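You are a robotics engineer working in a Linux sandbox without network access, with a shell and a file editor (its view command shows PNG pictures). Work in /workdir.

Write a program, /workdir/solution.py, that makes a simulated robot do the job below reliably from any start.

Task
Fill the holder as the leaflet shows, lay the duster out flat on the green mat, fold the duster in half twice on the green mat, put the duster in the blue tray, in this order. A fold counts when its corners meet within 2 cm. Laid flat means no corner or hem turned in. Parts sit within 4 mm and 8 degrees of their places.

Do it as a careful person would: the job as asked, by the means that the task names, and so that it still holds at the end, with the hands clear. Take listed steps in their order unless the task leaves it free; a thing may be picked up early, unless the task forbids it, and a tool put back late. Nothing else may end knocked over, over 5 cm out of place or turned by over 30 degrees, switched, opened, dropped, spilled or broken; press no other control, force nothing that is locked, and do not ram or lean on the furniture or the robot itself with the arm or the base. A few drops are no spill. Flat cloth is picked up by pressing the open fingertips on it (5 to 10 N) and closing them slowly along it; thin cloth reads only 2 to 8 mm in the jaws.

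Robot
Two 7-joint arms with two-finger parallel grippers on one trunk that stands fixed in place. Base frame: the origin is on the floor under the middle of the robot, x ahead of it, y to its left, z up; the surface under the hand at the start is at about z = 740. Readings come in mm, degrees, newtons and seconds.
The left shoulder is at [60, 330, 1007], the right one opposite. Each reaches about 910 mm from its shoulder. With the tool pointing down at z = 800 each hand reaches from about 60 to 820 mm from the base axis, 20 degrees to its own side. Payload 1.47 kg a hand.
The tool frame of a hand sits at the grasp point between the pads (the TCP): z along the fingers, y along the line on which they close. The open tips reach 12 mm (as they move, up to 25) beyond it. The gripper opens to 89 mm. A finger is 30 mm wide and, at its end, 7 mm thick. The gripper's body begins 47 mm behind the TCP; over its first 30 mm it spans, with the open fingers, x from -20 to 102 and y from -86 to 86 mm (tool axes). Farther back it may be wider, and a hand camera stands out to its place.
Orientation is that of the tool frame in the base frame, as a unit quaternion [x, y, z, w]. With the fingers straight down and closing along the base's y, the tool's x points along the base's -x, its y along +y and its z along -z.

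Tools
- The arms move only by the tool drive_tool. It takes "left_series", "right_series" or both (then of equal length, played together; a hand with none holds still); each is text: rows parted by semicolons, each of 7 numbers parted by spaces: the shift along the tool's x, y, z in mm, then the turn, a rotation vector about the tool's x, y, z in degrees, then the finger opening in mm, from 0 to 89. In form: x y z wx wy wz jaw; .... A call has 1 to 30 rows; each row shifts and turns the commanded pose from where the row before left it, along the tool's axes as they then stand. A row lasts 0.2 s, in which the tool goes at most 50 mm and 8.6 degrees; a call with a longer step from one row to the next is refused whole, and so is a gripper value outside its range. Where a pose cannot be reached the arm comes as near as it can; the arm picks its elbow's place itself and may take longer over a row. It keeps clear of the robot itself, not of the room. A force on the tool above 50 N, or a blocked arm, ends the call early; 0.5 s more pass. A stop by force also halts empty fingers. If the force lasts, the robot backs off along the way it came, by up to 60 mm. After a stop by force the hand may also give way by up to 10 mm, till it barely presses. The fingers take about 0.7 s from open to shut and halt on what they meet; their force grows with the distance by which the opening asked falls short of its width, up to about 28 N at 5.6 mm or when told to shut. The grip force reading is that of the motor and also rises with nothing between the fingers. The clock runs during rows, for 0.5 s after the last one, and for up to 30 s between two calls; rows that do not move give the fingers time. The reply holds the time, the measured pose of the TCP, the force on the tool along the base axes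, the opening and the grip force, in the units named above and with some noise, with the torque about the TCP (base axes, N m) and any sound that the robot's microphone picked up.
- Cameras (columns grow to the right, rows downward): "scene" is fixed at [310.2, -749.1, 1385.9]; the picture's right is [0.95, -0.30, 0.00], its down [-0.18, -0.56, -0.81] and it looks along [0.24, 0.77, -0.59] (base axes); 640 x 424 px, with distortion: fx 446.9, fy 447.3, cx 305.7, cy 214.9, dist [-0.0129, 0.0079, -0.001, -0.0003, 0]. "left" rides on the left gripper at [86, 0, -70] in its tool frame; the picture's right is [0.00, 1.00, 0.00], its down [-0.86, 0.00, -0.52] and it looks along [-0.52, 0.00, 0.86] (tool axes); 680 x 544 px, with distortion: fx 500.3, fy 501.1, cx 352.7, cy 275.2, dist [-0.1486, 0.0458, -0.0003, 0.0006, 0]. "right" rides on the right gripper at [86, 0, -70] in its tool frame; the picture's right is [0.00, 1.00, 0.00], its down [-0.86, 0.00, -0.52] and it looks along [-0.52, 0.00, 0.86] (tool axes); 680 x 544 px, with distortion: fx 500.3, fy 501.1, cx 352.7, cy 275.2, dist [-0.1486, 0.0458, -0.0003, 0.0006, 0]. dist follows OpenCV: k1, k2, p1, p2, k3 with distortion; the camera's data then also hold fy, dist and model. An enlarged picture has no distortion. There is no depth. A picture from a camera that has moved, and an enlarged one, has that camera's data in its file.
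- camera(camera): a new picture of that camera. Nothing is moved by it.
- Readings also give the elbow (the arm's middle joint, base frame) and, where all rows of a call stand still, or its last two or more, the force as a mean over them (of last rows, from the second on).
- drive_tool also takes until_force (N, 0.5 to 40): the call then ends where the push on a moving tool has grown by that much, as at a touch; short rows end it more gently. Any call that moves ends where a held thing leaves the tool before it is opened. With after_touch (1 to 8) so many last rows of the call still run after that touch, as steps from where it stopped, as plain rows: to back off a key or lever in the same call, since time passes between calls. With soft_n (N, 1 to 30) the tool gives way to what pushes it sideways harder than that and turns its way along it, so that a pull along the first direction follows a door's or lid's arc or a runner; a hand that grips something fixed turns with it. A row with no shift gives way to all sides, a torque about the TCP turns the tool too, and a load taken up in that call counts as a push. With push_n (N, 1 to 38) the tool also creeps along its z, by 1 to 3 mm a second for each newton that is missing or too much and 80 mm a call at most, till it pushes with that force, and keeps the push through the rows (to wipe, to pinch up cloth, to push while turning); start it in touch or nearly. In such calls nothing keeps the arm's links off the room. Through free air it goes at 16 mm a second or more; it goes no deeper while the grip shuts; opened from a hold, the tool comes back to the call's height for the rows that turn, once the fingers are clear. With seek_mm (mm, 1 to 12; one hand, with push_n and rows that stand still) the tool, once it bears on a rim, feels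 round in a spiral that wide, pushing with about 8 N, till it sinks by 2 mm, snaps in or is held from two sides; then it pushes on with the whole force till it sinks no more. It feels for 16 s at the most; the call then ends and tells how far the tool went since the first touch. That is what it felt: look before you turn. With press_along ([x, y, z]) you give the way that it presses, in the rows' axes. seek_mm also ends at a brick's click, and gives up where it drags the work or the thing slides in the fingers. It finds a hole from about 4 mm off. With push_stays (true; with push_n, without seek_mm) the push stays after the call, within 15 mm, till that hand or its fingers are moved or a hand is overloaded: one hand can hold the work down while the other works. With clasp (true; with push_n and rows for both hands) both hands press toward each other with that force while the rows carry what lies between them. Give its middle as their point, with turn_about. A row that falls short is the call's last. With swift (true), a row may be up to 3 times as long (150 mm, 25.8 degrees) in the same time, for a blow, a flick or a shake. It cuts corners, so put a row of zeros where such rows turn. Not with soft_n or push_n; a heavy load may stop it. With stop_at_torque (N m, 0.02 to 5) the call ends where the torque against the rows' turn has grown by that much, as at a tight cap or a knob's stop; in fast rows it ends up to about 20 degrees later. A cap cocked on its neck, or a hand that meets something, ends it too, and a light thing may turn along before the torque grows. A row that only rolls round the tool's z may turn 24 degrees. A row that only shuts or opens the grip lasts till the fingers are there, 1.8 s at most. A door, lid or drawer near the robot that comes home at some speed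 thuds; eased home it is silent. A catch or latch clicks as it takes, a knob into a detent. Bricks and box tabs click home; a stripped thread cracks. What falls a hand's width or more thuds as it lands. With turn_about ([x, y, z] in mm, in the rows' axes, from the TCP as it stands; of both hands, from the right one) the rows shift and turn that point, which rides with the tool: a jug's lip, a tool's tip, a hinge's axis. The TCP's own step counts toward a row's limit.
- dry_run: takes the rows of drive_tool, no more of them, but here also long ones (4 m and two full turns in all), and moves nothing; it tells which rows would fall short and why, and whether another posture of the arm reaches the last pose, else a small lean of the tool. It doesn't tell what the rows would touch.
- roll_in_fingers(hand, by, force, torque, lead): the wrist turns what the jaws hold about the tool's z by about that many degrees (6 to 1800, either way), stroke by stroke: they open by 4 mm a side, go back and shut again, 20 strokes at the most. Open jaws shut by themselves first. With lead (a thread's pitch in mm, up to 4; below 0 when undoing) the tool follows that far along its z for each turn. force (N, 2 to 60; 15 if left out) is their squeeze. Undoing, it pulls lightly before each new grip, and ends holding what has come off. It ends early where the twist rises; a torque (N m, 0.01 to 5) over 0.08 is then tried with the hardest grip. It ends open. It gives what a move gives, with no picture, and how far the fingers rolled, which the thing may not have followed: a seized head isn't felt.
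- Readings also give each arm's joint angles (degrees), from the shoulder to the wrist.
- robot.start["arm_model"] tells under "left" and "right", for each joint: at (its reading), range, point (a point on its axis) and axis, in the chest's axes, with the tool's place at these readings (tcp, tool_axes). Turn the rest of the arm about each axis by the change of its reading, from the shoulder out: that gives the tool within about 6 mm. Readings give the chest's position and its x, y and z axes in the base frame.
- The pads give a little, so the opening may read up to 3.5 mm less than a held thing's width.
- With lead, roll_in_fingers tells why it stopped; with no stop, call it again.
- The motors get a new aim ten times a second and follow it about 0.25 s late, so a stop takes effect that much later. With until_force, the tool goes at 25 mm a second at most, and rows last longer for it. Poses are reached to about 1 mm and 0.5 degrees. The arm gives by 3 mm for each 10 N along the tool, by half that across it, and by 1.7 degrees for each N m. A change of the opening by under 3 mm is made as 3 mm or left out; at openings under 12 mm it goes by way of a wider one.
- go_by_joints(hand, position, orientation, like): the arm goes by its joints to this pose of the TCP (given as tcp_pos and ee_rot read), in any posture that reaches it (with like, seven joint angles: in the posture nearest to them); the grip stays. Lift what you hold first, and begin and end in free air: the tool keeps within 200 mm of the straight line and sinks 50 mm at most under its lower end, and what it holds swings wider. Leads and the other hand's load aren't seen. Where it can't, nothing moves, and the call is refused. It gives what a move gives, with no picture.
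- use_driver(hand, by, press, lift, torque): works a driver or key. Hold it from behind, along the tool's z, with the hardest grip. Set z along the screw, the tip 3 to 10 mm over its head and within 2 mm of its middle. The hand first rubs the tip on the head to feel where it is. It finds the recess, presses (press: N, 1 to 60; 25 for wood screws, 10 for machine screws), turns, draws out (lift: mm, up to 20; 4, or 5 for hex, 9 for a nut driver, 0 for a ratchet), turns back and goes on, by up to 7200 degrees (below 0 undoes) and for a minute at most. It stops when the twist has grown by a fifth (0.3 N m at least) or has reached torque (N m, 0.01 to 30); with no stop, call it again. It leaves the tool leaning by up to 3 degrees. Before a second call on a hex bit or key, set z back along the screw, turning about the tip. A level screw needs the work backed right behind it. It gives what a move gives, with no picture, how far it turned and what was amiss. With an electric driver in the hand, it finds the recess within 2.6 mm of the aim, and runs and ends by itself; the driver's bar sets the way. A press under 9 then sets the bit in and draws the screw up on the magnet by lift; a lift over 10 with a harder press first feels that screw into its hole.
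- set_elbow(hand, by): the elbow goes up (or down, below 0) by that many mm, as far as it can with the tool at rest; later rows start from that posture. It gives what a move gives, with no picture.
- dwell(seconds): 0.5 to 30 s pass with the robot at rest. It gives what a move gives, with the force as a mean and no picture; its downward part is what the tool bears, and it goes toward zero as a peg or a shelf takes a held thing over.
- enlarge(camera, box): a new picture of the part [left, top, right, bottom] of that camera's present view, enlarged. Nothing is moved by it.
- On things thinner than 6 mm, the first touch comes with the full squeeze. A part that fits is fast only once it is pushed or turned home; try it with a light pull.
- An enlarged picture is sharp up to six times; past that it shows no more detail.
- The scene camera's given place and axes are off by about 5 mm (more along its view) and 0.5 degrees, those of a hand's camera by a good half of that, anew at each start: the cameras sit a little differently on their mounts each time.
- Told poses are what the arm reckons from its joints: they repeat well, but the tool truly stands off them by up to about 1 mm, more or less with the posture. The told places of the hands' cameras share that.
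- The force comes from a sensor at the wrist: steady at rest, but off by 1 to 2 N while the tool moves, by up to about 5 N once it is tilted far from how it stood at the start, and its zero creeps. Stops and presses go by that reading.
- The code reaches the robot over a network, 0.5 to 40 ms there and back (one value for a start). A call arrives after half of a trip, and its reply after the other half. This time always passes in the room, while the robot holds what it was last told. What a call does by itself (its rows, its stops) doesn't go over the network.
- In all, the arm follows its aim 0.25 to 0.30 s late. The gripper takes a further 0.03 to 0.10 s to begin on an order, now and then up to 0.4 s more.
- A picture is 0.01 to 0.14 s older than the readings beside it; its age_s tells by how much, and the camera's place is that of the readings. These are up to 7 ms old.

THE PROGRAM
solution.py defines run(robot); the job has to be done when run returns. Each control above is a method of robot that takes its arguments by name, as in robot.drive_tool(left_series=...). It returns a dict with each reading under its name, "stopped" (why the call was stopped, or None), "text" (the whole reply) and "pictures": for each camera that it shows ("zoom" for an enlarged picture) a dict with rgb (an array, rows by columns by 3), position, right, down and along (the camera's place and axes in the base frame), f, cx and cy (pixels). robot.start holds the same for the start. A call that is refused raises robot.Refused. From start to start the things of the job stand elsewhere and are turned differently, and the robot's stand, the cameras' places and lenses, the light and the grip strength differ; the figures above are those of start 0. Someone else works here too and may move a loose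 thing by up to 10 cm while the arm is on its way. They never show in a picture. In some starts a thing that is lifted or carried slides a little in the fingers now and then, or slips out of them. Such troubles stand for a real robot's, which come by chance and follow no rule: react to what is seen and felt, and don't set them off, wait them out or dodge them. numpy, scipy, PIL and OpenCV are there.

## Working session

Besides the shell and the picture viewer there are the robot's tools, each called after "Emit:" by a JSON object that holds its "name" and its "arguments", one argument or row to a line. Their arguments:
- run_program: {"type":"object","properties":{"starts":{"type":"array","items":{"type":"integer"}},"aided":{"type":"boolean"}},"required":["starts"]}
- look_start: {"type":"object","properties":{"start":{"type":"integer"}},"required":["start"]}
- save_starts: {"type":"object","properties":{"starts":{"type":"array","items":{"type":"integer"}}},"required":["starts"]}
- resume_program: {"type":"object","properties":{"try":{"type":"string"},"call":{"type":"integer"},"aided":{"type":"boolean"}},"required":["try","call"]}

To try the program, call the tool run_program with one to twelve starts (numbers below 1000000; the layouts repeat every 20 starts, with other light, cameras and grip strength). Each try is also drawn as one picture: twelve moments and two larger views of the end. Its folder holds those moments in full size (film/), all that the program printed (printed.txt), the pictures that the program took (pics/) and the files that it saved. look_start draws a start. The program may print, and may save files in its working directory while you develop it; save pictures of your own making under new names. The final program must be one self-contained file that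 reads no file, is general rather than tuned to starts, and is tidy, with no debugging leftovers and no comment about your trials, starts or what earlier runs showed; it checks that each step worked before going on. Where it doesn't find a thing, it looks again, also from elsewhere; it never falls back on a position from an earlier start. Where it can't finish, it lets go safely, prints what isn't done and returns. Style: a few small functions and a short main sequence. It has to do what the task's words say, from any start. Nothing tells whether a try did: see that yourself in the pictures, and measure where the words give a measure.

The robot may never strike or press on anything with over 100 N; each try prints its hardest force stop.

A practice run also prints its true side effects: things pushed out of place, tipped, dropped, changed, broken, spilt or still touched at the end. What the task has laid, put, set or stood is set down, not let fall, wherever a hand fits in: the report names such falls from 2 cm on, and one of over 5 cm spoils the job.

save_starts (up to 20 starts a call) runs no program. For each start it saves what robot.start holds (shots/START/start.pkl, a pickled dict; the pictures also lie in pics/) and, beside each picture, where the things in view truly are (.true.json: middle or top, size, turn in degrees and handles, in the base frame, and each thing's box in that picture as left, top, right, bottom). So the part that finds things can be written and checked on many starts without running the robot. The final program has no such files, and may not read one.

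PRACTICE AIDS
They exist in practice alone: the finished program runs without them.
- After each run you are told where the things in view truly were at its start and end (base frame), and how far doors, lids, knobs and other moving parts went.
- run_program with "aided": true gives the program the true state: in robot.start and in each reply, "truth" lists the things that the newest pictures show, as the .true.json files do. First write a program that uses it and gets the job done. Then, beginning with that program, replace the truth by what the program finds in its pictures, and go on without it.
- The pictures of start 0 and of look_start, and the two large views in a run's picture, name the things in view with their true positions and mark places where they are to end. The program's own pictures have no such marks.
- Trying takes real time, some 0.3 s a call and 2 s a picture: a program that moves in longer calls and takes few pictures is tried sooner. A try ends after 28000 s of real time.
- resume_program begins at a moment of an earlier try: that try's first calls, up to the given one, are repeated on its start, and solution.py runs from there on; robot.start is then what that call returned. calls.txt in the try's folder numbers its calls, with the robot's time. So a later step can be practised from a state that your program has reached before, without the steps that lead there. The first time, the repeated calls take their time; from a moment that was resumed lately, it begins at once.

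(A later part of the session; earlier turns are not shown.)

Emit:
{"name": "run_program", "arguments": {
  "starts": [101,110,103,107,113,112,119,109,106,102,116,114],
  "aided": true
}}

```text
start 101: the program ran to its end; ended at 778 s after 361 calls; force stops 0; side effects: none; picture: runs/034_start101/film.png
truly, at the start (base frame, mm): wooden holder middle [645.0, -175.0, 755.0], turned -85.0 degrees; spray bottle middle [596.0, 41.0, 799.0], turned -158.0 degrees; glue stick middle [544.0, 161.0, 786.0], turned -54.0 degrees; grease pot middle [312.0, 103.0, 766.0], turned 0.0 degrees; oil bottle middle [466.0, 25.0, 791.0], turned -143.0 degrees; nozzle tube middle [498.0, -37.0, 774.0], turned -76.0 degrees; duster middle [441.0, 281.0, 758.0], its own corners [[535.0, 306.0, 741.0], [487.0, 243.0, 763.0], [343.0, 231.0, 741.0], [438.0, 368.0, 741.0]], 25% lying open; green mat top [447.0, 2.0, 742.0], turned -90.0 degrees; blue tray top [372.0, -184.0, 746.0], turned -180.0 degrees; blue tray middle [372.0, -184.0, 753.0], turned -180.0 degrees
truly, at the end (base frame, mm): wooden holder middle [654.0, -181.0, 753.0], turned -87.0 degrees; spray bottle middle [649.0, -90.0, 806.0], turned -177.0 degrees; glue stick middle [653.0, -136.0, 793.0], turned -9.0 degrees; grease pot middle [654.0, -186.0, 773.0], turned -10.0 degrees; oil bottle middle [658.0, -238.0, 798.0], turned -82.0 degrees; nozzle tube middle [660.0, -279.0, 781.0], turned 11.0 degrees; duster middle [438.0, 44.0, 744.0], its own corners [[315.0, 188.0, 741.0], [302.0, -78.0, 743.0], [569.0, -92.0, 743.0], [567.0, 152.0, 763.0]], 95% lying open; green mat top [447.0, 2.0, 742.0], turned -90.0 degrees; blue tray top [372.0, -216.0, 745.0], turned -180.0 degrees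; blue tray middle [372.0, -216.0, 752.0], turned -180.0 degrees
Not done (dev time): lay the duster flat, fold it once, fold it twice, put it in the tray.

start 110: the program ran to its end; ended at 867 s after 390 calls; force stops 0; side effects: none; picture: runs/034_start110/film.png
truly, at the start (base frame, mm): wooden holder middle [657.0, 242.0, 755.0], turned 91.0 degrees; spray bottle middle [544.0, 30.0, 799.0], turned -5.0 degrees; glue stick middle [601.0, -8.0, 786.0], turned -28.0 degrees; grease pot middle [539.0, -52.0, 766.0], turned 179.0 degrees; oil bottle middle [701.0, -60.0, 791.0], turned 166.0 degrees; nozzle tube middle [586.0, 90.0, 774.0], turned -108.0 degrees; duster middle [490.0, 299.0, 756.0], its own corners [[583.0, 331.0, 741.0], [539.0, 268.0, 769.0], [398.0, 242.0, 741.0], [433.0, 376.0, 742.0]], 26% lying open; green mat top [547.0, 52.0, 742.0], turned -90.0 degrees; blue tray top [521.0, -259.0, 744.0], turned -94.0 degrees; blue tray middle [521.0, -259.0, 751.0], turned -94.0 degrees
truly, at the end (base frame, mm): wooden holder middle [658.0, 270.0, 755.0], turned 90.0 degrees; spray bottle middle [657.0, 180.0, 809.0], turned 6.0 degrees; glue stick middle [658.0, 224.0, 795.0], turned -88.0 degrees; grease pot middle [657.0, 273.0, 774.0], turned 168.0 degrees; oil bottle middle [659.0, 327.0, 799.0], turned -95.0 degrees; nozzle tube middle [658.0, 368.0, 781.0], turned -158.0 degrees; duster middle [569.0, -13.0, 744.0], its own corners [[704.0, 107.0, 757.0], [452.0, 137.0, 755.0], [421.0, -137.0, 746.0], [673.0, -152.0, 753.0]], 95% lying open; green mat top [547.0, 52.0, 742.0], turned -90.0 degrees; blue tray top [521.0, -259.0, 744.0], turned -94.0 degrees; blue tray middle [521.0, -259.0, 751.0],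 turned -94.0 degrees
Not done (the duster would not lie flat): lay the duster flat, fold it once, fold it twice, put it in the tray.

start 103: the program ran to its end; ended at 793 s after 383 calls; force stops 0; side effects: none; picture: runs/034_start103/film.png
truly, at the start (base frame, mm): wooden holder middle [716.0, -7.0, 753.0], turned -84.0 degrees; spray bottle middle [468.0, 69.0, 799.0], turned -14.0 degrees; glue stick middle [553.0, -24.0, 786.0], turned -6.0 degrees; grease pot middle [505.0, -101.0, 766.0], turned -39.0 degrees; oil bottle middle [363.0, 134.0, 790.0], turned -144.0 degrees; nozzle tube middle [641.0, 97.0, 774.0], turned -147.0 degrees; duster middle [498.0, 218.0, 758.0], its own corners [[581.0, 281.0, 741.0], [567.0, 190.0, 757.0], [416.0, 181.0, 742.0], [417.0, 275.0, 745.0]], 25% lying open; green mat top [497.0, -48.0, 742.0], turned -90.0 degrees; blue tray top [574.0, -269.0, 745.0], turned -175.0 degrees; blue tray middle [574.0, -269.0, 752.0], turned -175.0 degrees
truly, at the end (base frame, mm): wooden holder middle [717.0, -7.0, 753.0], turned -84.0 degrees; spray bottle middle [708.0, 84.0, 806.0], turned 36.0 degrees; glue stick middle [711.0, 40.0, 793.0], turned -36.0 degrees; grease pot middle [718.0, -9.0, 773.0], turned -60.0 degrees; oil bottle middle [723.0, -64.0, 798.0], turned -92.0 degrees; nozzle tube middle [728.0, -104.0, 781.0], turned -78.0 degrees; duster middle [459.0, 18.0, 752.0], its own corners [[441.0, 212.0, 742.0], [465.0, 43.0, 743.0], [446.0, -169.0, 753.0], [440.0, -32.0, 743.0]], 45% lying open; green mat top [497.0, -48.0, 742.0], turned -90.0 degrees; blue tray top [585.0, -310.0, 745.0], turned 173.0 degrees; blue tray middle [585.0, -310.0, 752.0], turned 173.0 degrees
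Not done (dev time): lay the duster flat, fold it once, fold it twice, put it in the tray.

start 107: the program ran to its end; ended at 784 s after 373 calls; force stops 0; side effects: none; picture: runs/034_start107/film.png
truly, at the start (base frame, mm): wooden holder middle [558.0, 95.0, 755.0], turned -83.0 degrees; spray bottle middle [392.0, -102.0, 799.0], turned -12.0 degrees; glue stick middle [318.0, -52.0, 786.0], turned 144.0 degrees; grease pot middle [339.0, 52.0, 766.0], turned -101.0 degrees; oil bottle middle [433.0, -170.0, 791.0], turned -95.0 degrees; nozzle tube middle [532.0, -134.0, 774.0], turned -4.0 degrees; duster middle [359.0, 206.0, 758.0], its own corners [[463.0, 247.0, 741.0], [430.0, 183.0, 755.0], [283.0, 197.0, 742.0], [284.0, 265.0, 748.0]], 23% lying open; blue tray top [430.0, -371.0, 744.0], turned -89.0 degrees; blue tray middle [430.0, -371.0, 751.0], turned -89.0 degrees; leaflet middle [753.0, -104.0, 873.0], turned -89.0 degrees
truly, at the end (base frame, mm): wooden holder middle [558.0, 95.0, 755.0], turned -83.0 degrees; spray bottle middle [547.0, 187.0, 806.0], turned 28.0 degrees; glue stick middle [553.0, 142.0, 794.0], turned 145.0 degrees; grease pot middle [558.0, 92.0, 775.0], turned -111.0 degrees; oil bottle middle [565.0, 40.0, 800.0], turned -105.0 degrees; nozzle tube middle [570.0, 0.0, 784.0], turned 36.0 degrees; duster middle [390.0, -114.0, 744.0], its own corners [[249.0, 21.0, 744.0], [507.0, 13.0, 757.0], [517.0, -250.0, 746.0], [264.0, -245.0, 743.0]], 96% lying open; green mat top [397.0, -98.0, 742.0], turned -90.0 degrees; blue tray top [437.0, -382.0, 744.0], turned -94.0 degrees; blue tray middle [437.0, -382.0, 751.0], turned -94.0 degrees
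Not done (dev time): lay the duster flat, fold it once, fold it twice, put it in the tray.

start 113: the program ran to its end; ended at 800 s after 370 calls; force stops 0; side effects: none; picture: runs/034_start113/film.png
truly, at the start (base frame, mm): wooden holder middle [580.0, -41.0, 755.0], turned 47.0 degrees; spray bottle middle [363.0, -95.0, 799.0], turned 16.0 degrees; glue stick middle [439.0, 118.0, 786.0], turned -61.0 degrees; grease pot middle [511.0, 182.0, 766.0], turned -85.0 degrees; oil bottle middle [335.0, 90.0, 791.0], turned -101.0 degrees; nozzle tube middle [289.0, 94.0, 774.0], turned 67.0 degrees; duster middle [347.0, 359.0, 756.0], its own corners [[447.0, 404.0, 741.0], [406.0, 342.0, 767.0], [254.0, 318.0, 741.0], [267.0, 414.0, 753.0]], 24% lying open; green mat top [397.0, 52.0, 742.0], turned -90.0 degrees; blue tray top [347.0, -249.0, 744.0], turned -84.0 degrees; blue tray middle [347.0, -249.0, 751.0], turned -84.0 degrees; leaflet middle [814.0, 25.0, 873.0], turned -90.0 degrees
truly, at the end (base frame, mm): wooden holder middle [580.0, -41.0, 755.0], turned 47.0 degrees; spray bottle middle [519.0, -109.0, 809.0], turned -3.0 degrees; glue stick middle [548.0, -75.0, 795.0], turned -59.0 degrees; grease pot middle [584.0, -39.0, 775.0], turned -48.0 degrees; duster middle [430.0, 114.0, 748.0], its own corners [[479.0, 238.0, 757.0], [526.0, 228.0, 763.0], [493.0, -37.0, 755.0], [277.0, 73.0, 743.0]], 58% lying open; green mat top [397.0, 52.0, 742.0], turned -90.0 degrees; blue tray top [347.0, -249.0, 744.0], turned -84.0 degrees; blue tray middle [347.0, -249.0, 751.0], turned -84.0 degrees; teal t-shirt middle [454.0, -709.0, 775.0], its own corners (two of the hem, then the upper outer ends) [[374.0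, -704.0, 742.0], [449.0, -686.0, 741.0], [471.0, -807.0, 741.0], [394.0, -636.0, 743.0]], the middle of its top edge [546.0, -761.0, 742.0], 17% lying open
Not done (dev time): lay the duster flat, fold it once, fold it twice, put it in the tray.

start 112: the program ran to its end; ended at 855 s after 387 calls; force stops 0; side effects: none; picture: runs/034_start112/film.png
truly, at the start (base frame, mm): wooden holder middle [727.0, 61.0, 755.0], turned 67.0 degrees; spray bottle middle [549.0, -97.0, 799.0], turned -25.0 degrees; glue stick middle [420.0, -143.0, 786.0], turned -91.0 degrees; grease pot middle [517.0, -5.0, 766.0], turned 117.0 degrees; oil bottle middle [440.0, -17.0, 791.0], turned 105.0 degrees; nozzle tube middle [606.0, -124.0, 774.0], turned -112.0 degrees; duster middle [511.0, 262.0, 757.0], its own corners [[600.0, 311.0, 741.0], [558.0, 234.0, 769.0], [426.0, 171.0, 741.0], [447.0, 327.0, 750.0]], 25% lying open; green mat top [547.0, -98.0, 742.0], turned -90.0 degrees; blue tray top [505.0, -395.0, 744.0], turned -89.0 degrees; blue tray middle [505.0, -395.0, 751.0], turned -89.0 degrees
truly, at the end (base frame, mm): wooden holder middle [731.0, 61.0, 755.0], turned 69.0 degrees; spray bottle middle [700.0, -24.0, 808.0], turned 8.0 degrees; glue stick middle [714.0, 18.0, 795.0], turned -27.0 degrees; grease pot middle [733.0, 63.0, 775.0], turned 59.0 degrees; oil bottle middle [751.0, 113.0, 799.0], turned -131.0 degrees; nozzle tube middle [767.0, 151.0, 782.0], turned -139.0 degrees; duster middle [598.0, -30.0, 747.0], its own corners [[471.0, 118.0, 748.0], [655.0, 9.0, 745.0], [646.0, -228.0, 746.0], [663.0, 23.0, 743.0]], 48% lying open; green mat top [547.0, -98.0, 742.0], turned -90.0 degrees; blue tray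 top [505.0, -395.0, 744.0], turned -89.0 degrees; blue tray middle [505.0, -395.0, 751.0], turned -89.0 degrees
Not done (dev time): lay the duster flat, fold it once, fold it twice, put it in the tray.

start 119: the program ran to its end; ended at 771 s after 352 calls; force stops 0; side effects: none; picture: runs/034_start119/film.png
truly, at the start (base frame, mm): wooden holder middle [577.0, -64.0, 755.0], turned 78.0 degrees; spray bottle middle [378.0, -174.0, 799.0], turned 145.0 degrees; glue stick middle [481.0, 76.0, 786.0], turned 24.0 degrees; grease pot middle [350.0, -67.0, 766.0], turned -48.0 degrees; oil bottle middle [273.0, -108.0, 791.0], turned 117.0 degrees; nozzle tube middle [358.0, -2.0, 774.0], turned 56.0 degrees; duster middle [361.0, 247.0, 758.0], its own corners [[461.0, 301.0, 741.0], [434.0, 222.0, 751.0], [275.0, 210.0, 742.0], [282.0, 308.0, 753.0]], 25% lying open; green mat top [397.0, -48.0, 742.0], turned -90.0 degrees; blue tray top [409.0, -337.0, 744.0], turned -93.0 degrees; blue tray middle [409.0, -337.0, 751.0], turned -93.0 degrees; leaflet middle [765.0, 54.0, 873.0], turned -95.0 degrees
truly, at the end (base frame, mm): wooden holder middle [588.0, -68.0, 755.0], turned 85.0 degrees; spray bottle middle [582.0, -159.0, 808.0], turned 176.0 degrees; glue stick middle [586.0, -114.0, 794.0], turned -107.0 degrees; grease pot middle [589.0, -66.0, 774.0], turned -33.0 degrees; oil bottle middle [596.0, -14.0, 799.0], turned 52.0 degrees; nozzle tube middle [598.0, 27.0, 782.0], turned -38.0 degrees; duster middle [331.0, -30.0, 752.0], its own corners [[327.0, -91.0, 745.0], [320.0, 93.0, 743.0], [311.0, 58.0, 753.0], [354.0, -174.0, 750.0]], 50% lying open; green mat top [397.0, -48.0, 742.0], turned -90.0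 degrees; blue tray top [409.0, -337.0, 744.0], turned -93.0 degrees; blue tray middle [409.0, -337.0, 751.0], turned -93.0 degrees
Not done (dev time): lay the duster flat, fold it once, fold it twice, put it in the tray.

start 109: the program ran to its end; ended at 888 s after 437 calls; force stops 0; side effects: none; picture: runs/034_start109/film.png
truly, at the start (base frame, mm): wooden holder middle [745.0, -141.0, 755.0], turned 102.0 degrees; spray bottle middle [504.0, 182.0, 799.0], turned -51.0 degrees; glue stick middle [477.0, -7.0, 786.0], turned -138.0 degrees; grease pot middle [543.0, -89.0, 766.0], turned 85.0 degrees; oil bottle middle [581.0, 118.0, 791.0], turned 139.0 degrees; nozzle tube middle [543.0, 47.0, 774.0], turned -145.0 degrees; duster middle [529.0, 362.0, 760.0], its own corners [[630.0, 409.0, 754.0], [583.0, 339.0, 770.0], [446.0, 306.0, 742.0], [484.0, 437.0, 741.0]], 24% lying open; green mat top [547.0, 52.0, 742.0], turned -90.0 degrees; blue tray top [523.0, -245.0, 744.0], turned -90.0 degrees; blue tray middle [523.0, -245.0, 751.0], turned -90.0 degrees
truly, at the end (base frame, mm): wooden holder middle [745.0, -141.0, 755.0], turned 102.0 degrees; spray bottle middle [766.0, -232.0, 807.0], turned -91.0 degrees; glue stick middle [755.0, -187.0, 794.0], turned 103.0 degrees; grease pot middle [744.0, -138.0, 774.0], turned 126.0 degrees; oil bottle middle [736.0, -85.0, 800.0], turned -179.0 degrees; nozzle tube middle [728.0, -46.0, 783.0], turned -134.0 degrees; duster middle [516.0, 0.0, 750.0], its own corners [[384.0, 87.0, 743.0], [384.0, -77.0, 756.0], [516.0, -17.0, 744.0], [644.0, 99.0, 743.0]], 67% lying open; green mat top [547.0, 52.0, 742.0], turned -90.0 degrees; blue tray top [523.0, -245.0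, 744.0], turned -90.0 degrees; blue tray middle [523.0, -245.0, 751.0], turned -90.0 degrees
Not done (dev time): lay the duster flat, fold it once, fold it twice, put it in the tray.

start 106: the program ran to its end; ended at 833 s after 386 calls; force stops 0; side effects: none; picture: runs/034_start106/film.png
truly, at the start (base frame, mm): wooden holder middle [690.0, -190.0, 755.0], turned 118.0 degrees; spray bottle middle [652.0, 50.0, 799.0], turned -73.0 degrees; glue stick middle [434.0, -146.0, 786.0], turned -84.0 degrees; grease pot middle [517.0, -125.0, 766.0], turned 130.0 degrees; oil bottle middle [532.0, -191.0, 791.0], turned 27.0 degrees; nozzle tube middle [500.0, 81.0, 774.0], turned -56.0 degrees; duster middle [437.0, 279.0, 758.0], its own corners [[526.0, 344.0, 745.0], [500.0, 270.0, 761.0], [356.0, 197.0, 742.0], [407.0, 342.0, 741.0]], 23% lying open; green mat top [497.0, -48.0, 742.0], turned -90.0 degrees; blue tray top [456.0, -364.0, 744.0], turned -91.0 degrees; blue tray middle [456.0, -364.0, 751.0], turned -91.0 degrees
truly, at the end (base frame, mm): wooden holder middle [690.0, -190.0, 755.0], turned 118.0 degrees; spray bottle middle [735.0, -272.0, 807.0], turned -103.0 degrees; glue stick middle [712.0, -233.0, 794.0], turned 152.0 degrees; grease pot middle [689.0, -189.0, 775.0], turned 39.0 degrees; oil bottle middle [666.0, -141.0, 800.0], turned -82.0 degrees; nozzle tube middle [646.0, -105.0, 783.0], turned -158.0 degrees; duster middle [518.0, -49.0, 752.0], its own corners [[443.0, 18.0, 743.0], [603.0, 22.0, 754.0], [504.0, -17.0, 764.0], [498.0, -50.0, 764.0]], 30% lying open; green mat top [497.0, -48.0, 742.0], turned -90.0 degrees; blue tray top [456.0, -364.0, 744.0], turned -91.0 degrees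; blue tray middle [456.0, -364.0, 751.0], turned -91.0 degrees
Not done (dev time): lay the duster flat, fold it once, fold it twice, put it in the tray.

start 102: the program ran to its end; ended at 885 s after 417 calls; force stops 0; side effects: none; picture: runs/034_start102/film.png
truly, at the start (base frame, mm): wooden holder middle [712.0, -310.0, 753.0], turned 84.0 degrees; spray bottle middle [587.0, -272.0, 799.0], turned 106.0 degrees; glue stick middle [379.0, -236.0, 786.0], turned -35.0 degrees; grease pot middle [488.0, -268.0, 766.0], turned 171.0 degrees; oil bottle middle [428.0, -183.0, 791.0], turned -171.0 degrees; nozzle tube middle [599.0, 2.0, 774.0], turned -75.0 degrees; duster middle [506.0, 167.0, 759.0], its own corners [[609.0, 205.0, 751.0], [570.0, 143.0, 752.0], [419.0, 140.0, 742.0], [473.0, 249.0, 741.0]], 23% lying open; green mat top [497.0, -148.0, 742.0], turned -90.0 degrees; blue tray top [496.0, -435.0, 744.0], turned -102.0 degrees; blue tray middle [496.0, -435.0, 751.0], turned -102.0 degrees
truly, at the end (base frame, mm): wooden holder middle [713.0, -310.0, 753.0], turned 83.0 degrees; spray bottle middle [703.0, -400.0, 806.0], turned 116.0 degrees; glue stick middle [706.0, -356.0, 793.0], turned -67.0 degrees; grease pot middle [714.0, -306.0, 773.0], turned -149.0 degrees; oil bottle middle [721.0, -253.0, 798.0], turned -80.0 degrees; nozzle tube middle [725.0, -212.0, 781.0], turned -34.0 degrees; duster middle [434.0, -60.0, 756.0], its own corners [[444.0, 119.0, 770.0], [446.0, -78.0, 747.0], [460.0, -221.0, 746.0], [428.0, -110.0, 743.0]], 35% lying open; green mat top [497.0, -148.0, 742.0], turned -90.0 degrees; blue tray top [496.0, -435.0, 744.0], turned -102.0 degrees; blue tray middle [496.0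, -435.0, 751.0], turned -102.0 degrees
Not done (dev time): lay the duster flat, fold it once, fold it twice, put it in the tray.

start 116: the program ran to its end; ended at 838 s after 385 calls; force stops 1, the hardest at 50 N; side effects: none; picture: runs/034_start116/film.png
truly, at the start (base frame, mm): wooden holder middle [763.0, -71.0, 753.0], turned -88.0 degrees; spray bottle middle [675.0, -9.0, 799.0], turned -139.0 degrees; glue stick middle [538.0, -169.0, 786.0], turned -87.0 degrees; grease pot middle [489.0, -78.0, 766.0], turned 98.0 degrees; oil bottle middle [669.0, -100.0, 791.0], turned -45.0 degrees; nozzle tube middle [459.0, -139.0, 774.0], turned -169.0 degrees; duster middle [524.0, 264.0, 758.0], its own corners [[584.0, 331.0, 741.0], [587.0, 248.0, 766.0], [446.0, 222.0, 742.0], [489.0, 330.0, 741.0]], 23% lying open; green mat top [547.0, -48.0, 742.0], turned -90.0 degrees; blue tray top [548.0, -347.0, 744.0], turned -84.0 degrees; blue tray middle [548.0, -347.0, 751.0], turned -84.0 degrees
truly, at the end (base frame, mm): wooden holder middle [763.0, -71.0, 753.0], turned -88.0 degrees; spray bottle middle [762.0, 21.0, 806.0], turned -127.0 degrees; glue stick middle [762.0, -24.0, 793.0], turned -87.0 degrees; grease pot middle [764.0, -73.0, 773.0], turned 68.0 degrees; oil bottle middle [764.0, -127.0, 798.0], turned 4.0 degrees; nozzle tube middle [767.0, -169.0, 781.0], turned -67.0 degrees; duster middle [513.0, -72.0, 747.0], its own corners [[405.0, -215.0, 758.0], [616.0, -184.0, 771.0], [651.0, 53.0, 751.0], [398.0, 56.0, 758.0]], 82% lying open; green mat top [547.0, -48.0, 742.0], turned -90.0 degrees; blue tray top [548.0, -347.0, 744.0], turned -84.0 degrees; blue tray middle [548.0, -347.0, 751.0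], turned -84.0 degrees
Not done (dev time): lay the duster flat, fold it once, fold it twice, put it in the tray.

start 114: the program ran to its end; ended at 806 s after 386 calls; force stops 0; side effects: none; picture: runs/034_start114/film.png
truly, at the start (base frame, mm): wooden holder middle [630.0, -93.0, 755.0], turned 108.0 degrees; spray bottle middle [517.0, 56.0, 799.0], turned -180.0 degrees; glue stick middle [533.0, -66.0, 786.0], turned 7.0 degrees; grease pot middle [475.0, -12.0, 766.0], turned 19.0 degrees; oil bottle middle [363.0, -170.0, 791.0], turned -173.0 degrees; nozzle tube middle [346.0, 28.0, 774.0], turned 127.0 degrees; duster middle [413.0, 307.0, 757.0], its own corners [[494.0, 334.0, 741.0], [489.0, 272.0, 765.0], [296.0, 252.0, 741.0], [363.0, 386.0, 744.0]], 24% lying open; green mat top [447.0, -48.0, 742.0], turned -90.0 degrees; blue tray top [408.0, -331.0, 744.0], turned -80.0 degrees; blue tray middle [408.0, -331.0, 751.0], turned -80.0 degrees
truly, at the end (base frame, mm): wooden holder middle [630.0, -93.0, 755.0], turned 108.0 degrees; spray bottle middle [660.0, -180.0, 807.0], turned 150.0 degrees; glue stick middle [646.0, -138.0, 794.0], turned -76.0 degrees; grease pot middle [629.0, -91.0, 775.0], turned 52.0 degrees; oil bottle middle [613.0, -39.0, 800.0], turned 168.0 degrees; nozzle tube middle [601.0, -1.0, 783.0], turned 169.0 degrees; duster middle [427.0, -54.0, 747.0], its own corners [[314.0, 60.0, 743.0], [545.0, 76.0, 746.0], [568.0, -161.0, 769.0], [314.0, -193.0, 754.0]], 85% lying open; green mat top [447.0, -48.0, 742.0], turned -90.0 degrees; blue tray top [408.0, -331.0, 744.0], turned -80.0 degrees; blue tray middle [408.0, -331.0, 751.0], turned -80.0 degrees
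Not done (dev time): lay the duster flat, fold it once, fold it twice, put it in the tray.
```

```bash
cd /workdir; python3 sm.py 034 -q
```

```text
== 034_start101 pokes 6 seats 5 ups 0 stops 0 notes 0; end 1519s
24 >D 47 >S 49 >S* 61 >S 84 >S 99 >w3 98 >w0 99 #217 p38 f[4,5,7,7,-2,-3,-5,-3] own[[-2,-6,4 1,-5,0 2,10,23 -10,5,11]]
>fold_first 51 #231 p39 d[2,3,6,1] e[139,285,141,276] GAP[[1,-8,1],[0,-5,9]]
>fold_second 28 #245 p40 d[6,6,24,3] e[146,148,167,139] GAP 42 [[-35,24,2],[-4,5,8],[-6,5,10]]
28 #256 p46 d[6,5,23,4] e[145,147,168,138] GAP 42 [[-35,24,2],[-4,5,8],[-6,5,10]]
!NOTE guard [295.1,9.4,815.3,171.8,0.0,0.0] [424.3,-8.7,815.3,-8.2,0.0, !NOTE guard [295.1,119.4,900.0,171.8,0.0,0.0] [424.3,-118.7,900.0,-8.2, >S False !NOTE guard [307.7,111.7,815.3,94.3,0.0,0.0] [315.5,-0.0,815.3,-85.7,0. !NOTE guard [307.7,221.7,900.0,94.3,0.0,0.0] [315.5,-110.0,900.0,-85.7, >S False >S 54 !NOTE guard [315.8,112.0,815.3,89.8,0.0,0.0] [316.0,-10.9,815.3,-90.2,0 !NOTE guard [315.8,222.0,900.0,89.8,0.0,0.0] [316.0,-120.9,900.0,-90.2, >S False >S 96 >w0 87 >S 94 !STOP  (right hand): the held thing left the tool >w3 86 >w0 90 >S 94 #360 p57 f[13,4,16,8,0,2,0,4] own[[-20,-21,20 0,-3,-2 10,9,0 5,-4,0]]
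!SAY Not done (dev time): lay the duster flat, fold it once, fold it tw
== 034_start102 pokes 3 seats 5 ups 0 stops 0 notes 0; end 1560s
21 !NOTE guard [476.4,234.7,815.3,161.9,0.0,0.0] [583.0,190.7,819.4,-248.1 >S False >D 29 >S 58 >S 96 >w0 97 >S 98 >w3 86 >S 95 >w1 85 >S 87 >w2 93 >S 93 >w2 95 >w1 91 >w0 91 >w5 92 #316 p49 f[5,8,4,8,2,6,2,6] own[[-6,-3,0 0,-15,0 -4,-4,10 -5,2,0]]
>fold_first 53 #330 p50 d[2,11,6,5] e[153,282,147,270] GAP[[23,4,2],[-29,3,1]]
53 #342 p56 d[3,11,6,5] e[153,282,146,270] GAP[[23,4,2],[-29,3,1]]
>S 54 >S* 82 >S 97 >w3 46 >D 34 !SAY Not done (dev time): lay the duster flat, fold it once, fold it tw
== 034_start103 pokes 7 seats 5 ups 0 stops 0 notes 0; end 1546s
23 >D 35 >S 57 >S 94 >w0 97 >S 97 >w0 98 #192 p34 f[3,8,5,4,-3,-2,-3,0] own[[-8,-3,10 0,-7,0 -1,2,0 -1,13,5]]
>fold_first 50 #206 p35 d[2,5,4,2] e[139,281,140,280] GAP[[-1,-12,3],[0,-2,2]]
>fold_second 32 #220 p36 d[2,27,53,14] e[165,195,201,143] GAP 135 [[43,118,3],[58,122,7],[5,2,12]]
32 #232 p42 d[2,28,53,14] e[166,194,201,143] GAP 135 [[43,118,3],[58,122,7],[5,2,12]]
>D 45 >S 90 >w3 89 >S 96 >w0 98 >S 98 >w3 98 >w0 100 #331 p53 f[1,5,3,3,0,-3,-2,-3] own[[-7,-2,11 1,-6,11 -4,2,0 -6,3,8]]
>fold_first 51 #345 p54 d[2,5,2,2] e[141,283,140,279] GAP[[-1,-11,14],[-4,-3,1]]
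>fold_second 32 #359 p55 d[2,49,48,12] e[190,184,193,146] GAP 115 [[19,-4,0],[-39,-98,0],[-39,-103,1]]
32 #370 p61 d[2,48,47,12] e[188,182,192,146] GAP 115 [[19,-4,0],[-39,-98,0],[-39,-103,1]]
>D 45 !SAY Not done (dev time): lay the duster flat, fold it once, fold it tw
== 034_start106 pokes 4 seats 5 ups 0 stops 0 notes 0; end 1595s
21 >D 34 >S 85 >w0 96 !STOP  (left hand): the held thing left the tool >w1 83 >S 100 >w0 101 #172 p35 f[5,3,4,3,-4,-4,-1,-4] own[[-4,-4,0 1,-3,6 1,5,0 -12,1,13]]
>fold_first 51 #186 p36 d[2,4,6,2] e[140,285,142,281] GAP[[-1,-1,3],[0,-1,2]]
>fold_second 27 #202 p37 d[5,6,18,4] e[155,148,143,139] GAP 25 [[-6,11,0],[-22,6,0],[-16,-12,0]]
27 #213 p43 d[7,6,18,4] e[155,147,142,140] GAP 25 [[-6,11,0],[-22,6,0],[-16,-12,0]]
!NOTE guard [343.6,92.3,815.3,101.8,0.0,0.0] [365.5,-18.0,815.3,-78.2,0 !NOTE guard [343.6,202.3,900.0,101.8,0.0,0.0] [365.5,-128.0,900.0,-78.2 >S False !NOTE guard [350.7,101.2,815.3,180.8,0.0,0.0] [470.4,103.2,815.3,0.8,0. !NOTE guard [350.7,211.2,900.0,180.8,0.0,0.0] [470.4,-6.8,900.0,0.8,0.0 >S False >S 58 >S 55 >S 87 >w0 96 >w1 95 >w3 95 >S 101 >w0 101 >w3 102 #329 p55 f[4,2,4,2,-3,-3,-2,-3] own[[-6,-5,7 1,-2,6 2,4,0 -9,3,10]]
>fold_first 52 #343 p56 d[3,2,4,2] e[140,283,142,283] GAP[[-2,0,9],[0,3,2]]
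>fold_second 26 #357 p57 d[5,7,7,12] e[154,139,142,139] GAP 26 [[-10,-2,0],[-25,-5,0],[-18,-18,4]]
26 #368 p63 d[3,8,7,12] e[153,142,143,138] GAP 26 [[-10,-2,0],[-25,-5,0],[-18,-18,4]]
!NOTE guard [349.7,98.6,815.3,182.6,0.0,0.0] [469.6,103.7,815.3,2.6,0.0 !NOTE guard [349.7,208.6,900.0,182.6,0.0,0.0] [469.6,-6.3,900.0,2.6,0.0 >S False >S 30 !SAY Not done (dev time): lay the duster flat, fold it once, fold it tw
== 034_start107 pokes 0 seats 5 ups 0 stops 0 notes 0; end 1520s
23 !NOTE guard [298.6,255.6,815.3,178.7,0.0,0.0] [443.9,253.0,815.3,-1.3,0 !NOTE guard [298.6,365.6,900.0,178.7,0.0,0.0] [443.9,143.0,900.0,-1.3,0 >S False >D 37 >S 62 !miss >S 63 >S 99 >w0 100 #157 p33 f[3,3,5,2,-3,-6,-4,0] own[[-5,-2,12 3,0,2 6,3,0 -2,6,6]]
>fold_first 52 #171 p34 d[2,4,4,2] e[141,287,142,279] GAP[[2,6,5],[4,6,2]]
>fold_second 28 #185 p35 d[3,22,8,6] e[167,148,149,140] GAP 42 [[34,24,2],[31,19,6],[27,18,8]]
28 #196 p41 d[3,22,6,7] e[168,147,148,141] GAP 42 [[34,24,2],[31,19,6],[27,18,8]]
!NOTE guard [371.5,-56.4,815.3,8.5,0.0,0.0] [238.5,-76.2,815.3,-171.5,0 !NOTE guard [371.5,53.6,900.0,8.5,0.0,0.0] [238.5,-186.2,900.0,-171.5,0 >S False !NOTE guard [255.9,-67.5,815.3,86.5,0.0,0.0] [249.8,-179.5,815.3,-93.5, !NOTE guard [255.9,42.5,900.0,86.5,0.0,0.0] [249.8,-289.5,900.0,-93.5,0 >S False >S 69 >S 78 >S 84 >w3 89 >S 97 >w3 100 >w0 95 #295 p51 f[5,5,6,5,-3,2,-4,2] own[[-6,-6,16 2,-6,0 2,8,0 -1,10,5]]
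>fold_first 51 #309 p52 d[1,7,6,2] e[140,291,140,273] GAP[[-3,-17,3],[4,-12,7]]
51 #321 p58 d[2,7,6,2] e[140,291,140,272] GAP[[-3,-17,3],[4,-12,7]]
>S 50 >S* 67 >S 98 #372 p64 f[18,4,11,7,-4,-5,0,-5] own[[-22,-9,14 1,-1,1 10,14,0 -1,7,3]]
!SAY Not done (dev time): lay the duster flat, fold it once, fold it tw
== 034_start109 pokes 14 seats 7 ups 0 stops 0 notes 0; end 1534s
22 >D 46 >S 96 >w3 91 >w0 93 >w2 93 >S 87 >w3 87 >w0 93 >w2 94 >S 97 >w0 98 >w3 98 >w2 98 #325 p53 f[4,4,7,3,-2,-5,0,-2] own[[-8,-6,15 -2,-2,0 2,2,8 -2,-1,4]]
>fold_first 50 #339 p54 d[2,5,6,2] e[140,277,141,275] GAP[[-3,-2,0],[1,6,10]]
>fold_second 27 #353 p55 d[10,10,24,5] e[140,151,162,138] GAP 37 [[-5,-3,0],[-8,2,0],[-27,25,5]]
27 #364 p61 d[11,9,25,3] e[140,151,162,137] GAP 37 [[-5,-3,0],[-8,2,0],[-27,25,5]]
!NOTE guard [417.2,157.6,815.3,87.9,0.0,0.0] [412.4,44.3,815.3,-92.1,0. !NOTE guard [417.2,267.6,900.0,87.9,0.0,0.0] [412.4,-65.7,900.0,-92.1,0 >S False !NOTE guard [400.5,58.8,815.3,168.8,0.0,0.0] [525.4,35.2,815.3,-11.2,0. !NOTE guard [400.5,168.8,900.0,168.8,0.0,0.0] [525.4,-74.8,900.0,-11.2, >S False >S 28 !NOTE guard [587.2,143.7,819.3,244.8,24.0,0.0] [537.1,34.8,815.3,-115.2 >S False !NOTE guard [541.7,23.5,815.3,158.9,0.0,0.0] [660.6,-22.6,815.3,-21.1,0 !NOTE guard [541.7,133.5,900.0,158.9,0.0,0.0] [560.0,-132.6,900.0,-21.1 >S False >D 20 !NOTE guard [550.5,198.9,815.3,33.9,0.0,0.0] [454.0,134.2,815.3,-146.1, !NOTE guard [550.5,308.9,900.0,33.9,0.0,0.0] [454.0,24.2,900.0,-146.1,0 >S False >S 32 >S 67 !SAY Not done (dev time): lay the duster flat, fold it once, fold it tw
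== 034_start110 pokes 0 seats 5 ups 0 stops 0 notes 0; end 1565s
25 >D 31 >S 73 >S 79 >S 93 >w2 82 >S 94 >w1 89 >w0 95 >w2 96 >D 36 >S 56 >S 73 >S 87 >w0 91 >w3 92 >w1 92 >S 94 >w3 44 >S 92 >w0 93 >w2 94 >S !SAY Not done (the duster would not lie flat): lay the duster flat, fol
== 034_start112 pokes 3 seats 5 ups 1 stops 0 notes 0; end 1600s
24 !NOTE guard [444.2,305.4,815.3,85.4,0.0,0.0] [432.9,186.7,815.3,-94.6,0 !NOTE guard [444.2,415.4,900.0,85.4,0.0,0.0] [432.9,76.7,900.0,-94.6,0. >S False >D 42 >S 91 >w3 92 >w0 87 >w1 90 >w5 90 >w7 83 !STOP  (left hand): the held thing left the tool >S 97 >w2 97 >w0 93 >w3 94 #222 p40 f[7,5,8,7,0,2,0,4] own[[-5,-12,11 1,-7,0 7,1,5 -2,-4,8]]
>fold_first 50 #236 p41 d[2,7,7,2] e[140,284,141,271] GAP[[-6,-4,5],[-1,-2,8]]
>fold_second 29 #250 p42 d[6,6,13,4] e[154,152,155,142] GAP 35 [[6,-23,0],[31,2,0],[4,4,10]]
29 #261 p48 d[5,6,14,4] e[155,152,155,141] GAP 35 [[6,-23,0],[31,2,0],[4,4,10]]
!NOTE guard [389.1,-84.7,815.3,91.1,0.0,0.0] [392.0,-202.6,819.3,-268.9 >S False !NOTE guard [520.2,-194.0,815.3,3.3,0.0,0.0] [400.9,-201.2,815.3,-176.7 !NOTE guard [520.2,-84.0,900.0,3.3,0.0,0.0] [400.9,-311.2,900.0,-176.7, >S False !NOTE guard [515.2,-71.7,815.3,1.7,0.0,0.0] [398.0,-75.5,815.3,-178.3,0 !NOTE guard [515.2,38.3,900.0,1.7,0.0,0.0] [398.0,-185.5,900.0,-178.3,0 >S False >D 34 !NOTE guard [544.4,-8.3,815.3,15.0,0.0,0.0] [434.8,-37.6,815.3,-165.0,0 !NOTE guard [544.4,101.7,900.0,15.0,0.0,0.0] [434.8,-147.6,900.0,-165.0 >S False >S 48 >S 51 >S* 50 >S* 50 >S* 46 >S* 46 !SAY Not done (dev time): lay the duster flat, fold it once, fold it tw
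== 034_start113 pokes 5 seats 5 ups 0 stops 0 notes 0; end 1520s
23 >D 47 !STOP  (left hand): the arm was blocked (arm near the robot's body) >S 71 !STOP  (right hand): the held thing left the tool >S 98 >w0 99 #161 p32 f[3,4,4,1,-3,-6,-3,2] own[[1,-6,0 3,-5,1 3,-2,5 -3,-2,11]]
>fold_first 51 #175 p33 d[2,3,5,2] e[141,281,142,278] GAP[[1,2,1],[0,5,4]]
>fold_second 28 #189 p34 d[11,10,21,6] e[148,146,166,142] GAP 35 [[29,-19,0],[24,-19,3],[23,-22,4]]
28 #201 p40 d[11,10,21,6] e[147,146,167,142] GAP 35 [[29,-19,0],[24,-19,3],[23,-22,4]]
!NOTE guard [241.8,61.8,815.3,171.0,0.0,0.0] [373.0,41.4,815.3,-9.0,0.0 !NOTE guard [241.8,171.8,900.0,171.0,0.0,0.0] [373.0,-68.6,900.0,-9.0,0 >S False !NOTE guard [262.8,164.2,815.3,86.7,0.0,0.0] [254.9,53.0,815.3,-93.3,0. !NOTE guard [262.8,274.2,900.0,86.7,0.0,0.0] [254.9,-57.0,900.0,-93.3,0 >S False !STOP  (right hand): the held thing left the tool >S 51 >S 51 >S* 90 >w3 97 >S 97 >w3 98 >w0 91 >S 98 >w3 100 #328 p53 f[4,4,2,1,-3,-3,-2,1] own[[-1,-9,3 1,-7,-1 0,-4,0 -6,0,12]]
>fold_first 51 #342 p54 d[2,7,5,12] e[140,285,139,283] GAP[[8,1,2],[-1,3,2]]
51 #354 p60 d[2,8,4,12] e[141,286,139,283] GAP[[8,1,2],[-1,3,2]]
>S 59 !SAY Not done (dev time): lay the duster flat, fold it once, fold it tw
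== 034_start114 pokes 2 seats 6 ups 0 stops 1 notes 0; end 1531s
23 !NOTE guard [357.6,367.6,815.3,65.9,0.0,0.0] [309.4,263.8,815.3,-114.1, !NOTE guard [357.6,477.6,900.0,65.9,0.0,0.0] [309.4,153.8,900.0,-114.1, >S False >D 31 >S 79 >S 86 >w0 86 >w3 85 >w4 95 >w2 96 #190 p39 f[5,3,5,2,3,1,-1,1] own[[1,-2,0 1,0,0 4,0,9 -2,-2,12]]
>fold_first 49 #204 p40 d[2,4,5,2] e[141,279,138,272] GAP[[-2,-1,2],[4,1,11]]
>fold_second 29 #218 p41 d[4,41,48,6] e[175,175,176,141] GAP 102 [[3,-5,0],[58,80,8],[49,78,15]]
29 #230 p47 d[5,42,48,7] e[175,175,177,142] GAP 102 [[3,-5,0],[58,80,8],[49,78,15]]
>D 39 >S 60 >S 95 >w0 95 >w2 96 #296 p55 f[4,2,5,3,-4,0,-2,0] own[[-2,-6,10 -1,-3,5 3,5,16 1,1,12]]
>fold_first 49 #310 p56 d[2,4,8,2] e[138,279,139,273] GAP[[-1,-4,10],[1,4,15]]
>fold_second 31 #324 p57 d[5,58,49,7] e[191,182,190,139] GAP 119 [[55,95,2],[5,-13,4],[53,89,20]]
31 #335 p63 d[5,58,49,7] e[191,182,190,139] GAP 119 [[55,95,2],[5,-13,4],[53,89,20]]
>D 52 >S 64 >S 83 #385 p69 f[19,30,10,19,33,2,33,2] own[[4,-10,3 35,1,0 7,7,11 -11,2,26]]
!SAY Not done (dev time): lay the duster flat, fold it once, fold it tw
== 034_start116 pokes 1 seats 5 ups 0 stops 0 notes 0; end 1536s
22 >D 49 >S 89 !STOP  (left hand): the held thing left the tool >w0 !STOP  (right hand): the force on the tool passed its limit at 50 N (th 34 >D 46 >S 91 >w0 92 >w3 91 >w1 93 >S 95 >w0 96 >w3 96 >S 95 >w3 97 >w1 97 >S 95 >w0 97 #278 p47 f[5,2,4,1,-2,-4,-4,-4] own[[-6,-6,13 1,-3,0 2,-3,0 4,-4,10]]
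>fold_first 49 #292 p48 d[3,3,3,2] e[138,279,138,276] GAP[[-2,-1,3],[-1,0,1]]
>fold_second 30 #306 p49 d[3,41,52,18] e[179,182,195,142] GAP 125 [[26,18,4],[-30,-86,4],[-43,-86,8]]
30 #317 p55 d[3,43,51,19] e[180,182,195,143] GAP 125 [[26,18,4],[-30,-86,4],[-43,-86,8]]
!NOTE guard [509.0,16.5,815.3,6.4,0.0,0.0] [397.5,4.4,815.3,-173.6,0.0, !NOTE guard [509.0,126.5,900.0,6.4,0.0,0.0] [397.5,-105.6,900.0,-173.6, >S False >D 62 >S 63 >S 70 >S 80 #384 p62 f[20,10,22,20,31,8,31,8] own[[1,-6,8 9,-6,15 28,-2,15 -13,7,28]]
!SAY Not done (dev time): lay the duster flat, fold it once, fold it tw
== 034_start119 pokes 2 seats 5 ups 0 stops 0 notes 0; end 1534s
23 !NOTE guard [298.9,301.2,815.3,179.4,0.0,0.0] [451.5,291.2,819.4,-50.6, !NOTE guard [298.9,411.2,900.0,179.4,0.0,0.0] [451.5,181.2,900.0,-50.6, >S False >D 33 >S 44 >S 46 !STOP  (right hand): the held thing left the tool >S* 37 !NOTE guard [385.4,-18.9,819.3,208.3,24.0,0.0] [281.3,-73.8,815.3,-151. !NOTE guard [385.4,91.1,900.0,208.3,24.0,0.0] [281.3,-183.8,900.0,-151. >S False >S 52 >S 94 >w3 95 >w0 89 >w1 90 !STOP  (left hand): the held thing left the tool >S 98 >w3 96 >w0 97 #259 p43 f[3,3,4,7,-4,-4,-1,0] own[[2,-5,3 5,-6,9 2,2,0 -5,5,10]]
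>fold_first 51 #273 p44 d[4,3,6,2] e[141,281,142,279] GAP[[11,-2,7],[-1,2,9]]
>fold_second 34 #287 p45 d[4,1,54,33] e[137,212,206,174] GAP 151 [[12,-1,3],[61,128,9],[49,141,23]]
34 #298 p51 d[3,1,53,37] e[137,212,207,176] GAP 151 [[12,-1,3],[61,128,9],[49,141,23]]
>D 36 >S 53 !STOP  (left hand): the held thing left the tool >S 50 !SAY Not done (dev time): lay the duster flat, fold it once, fold it tw
```

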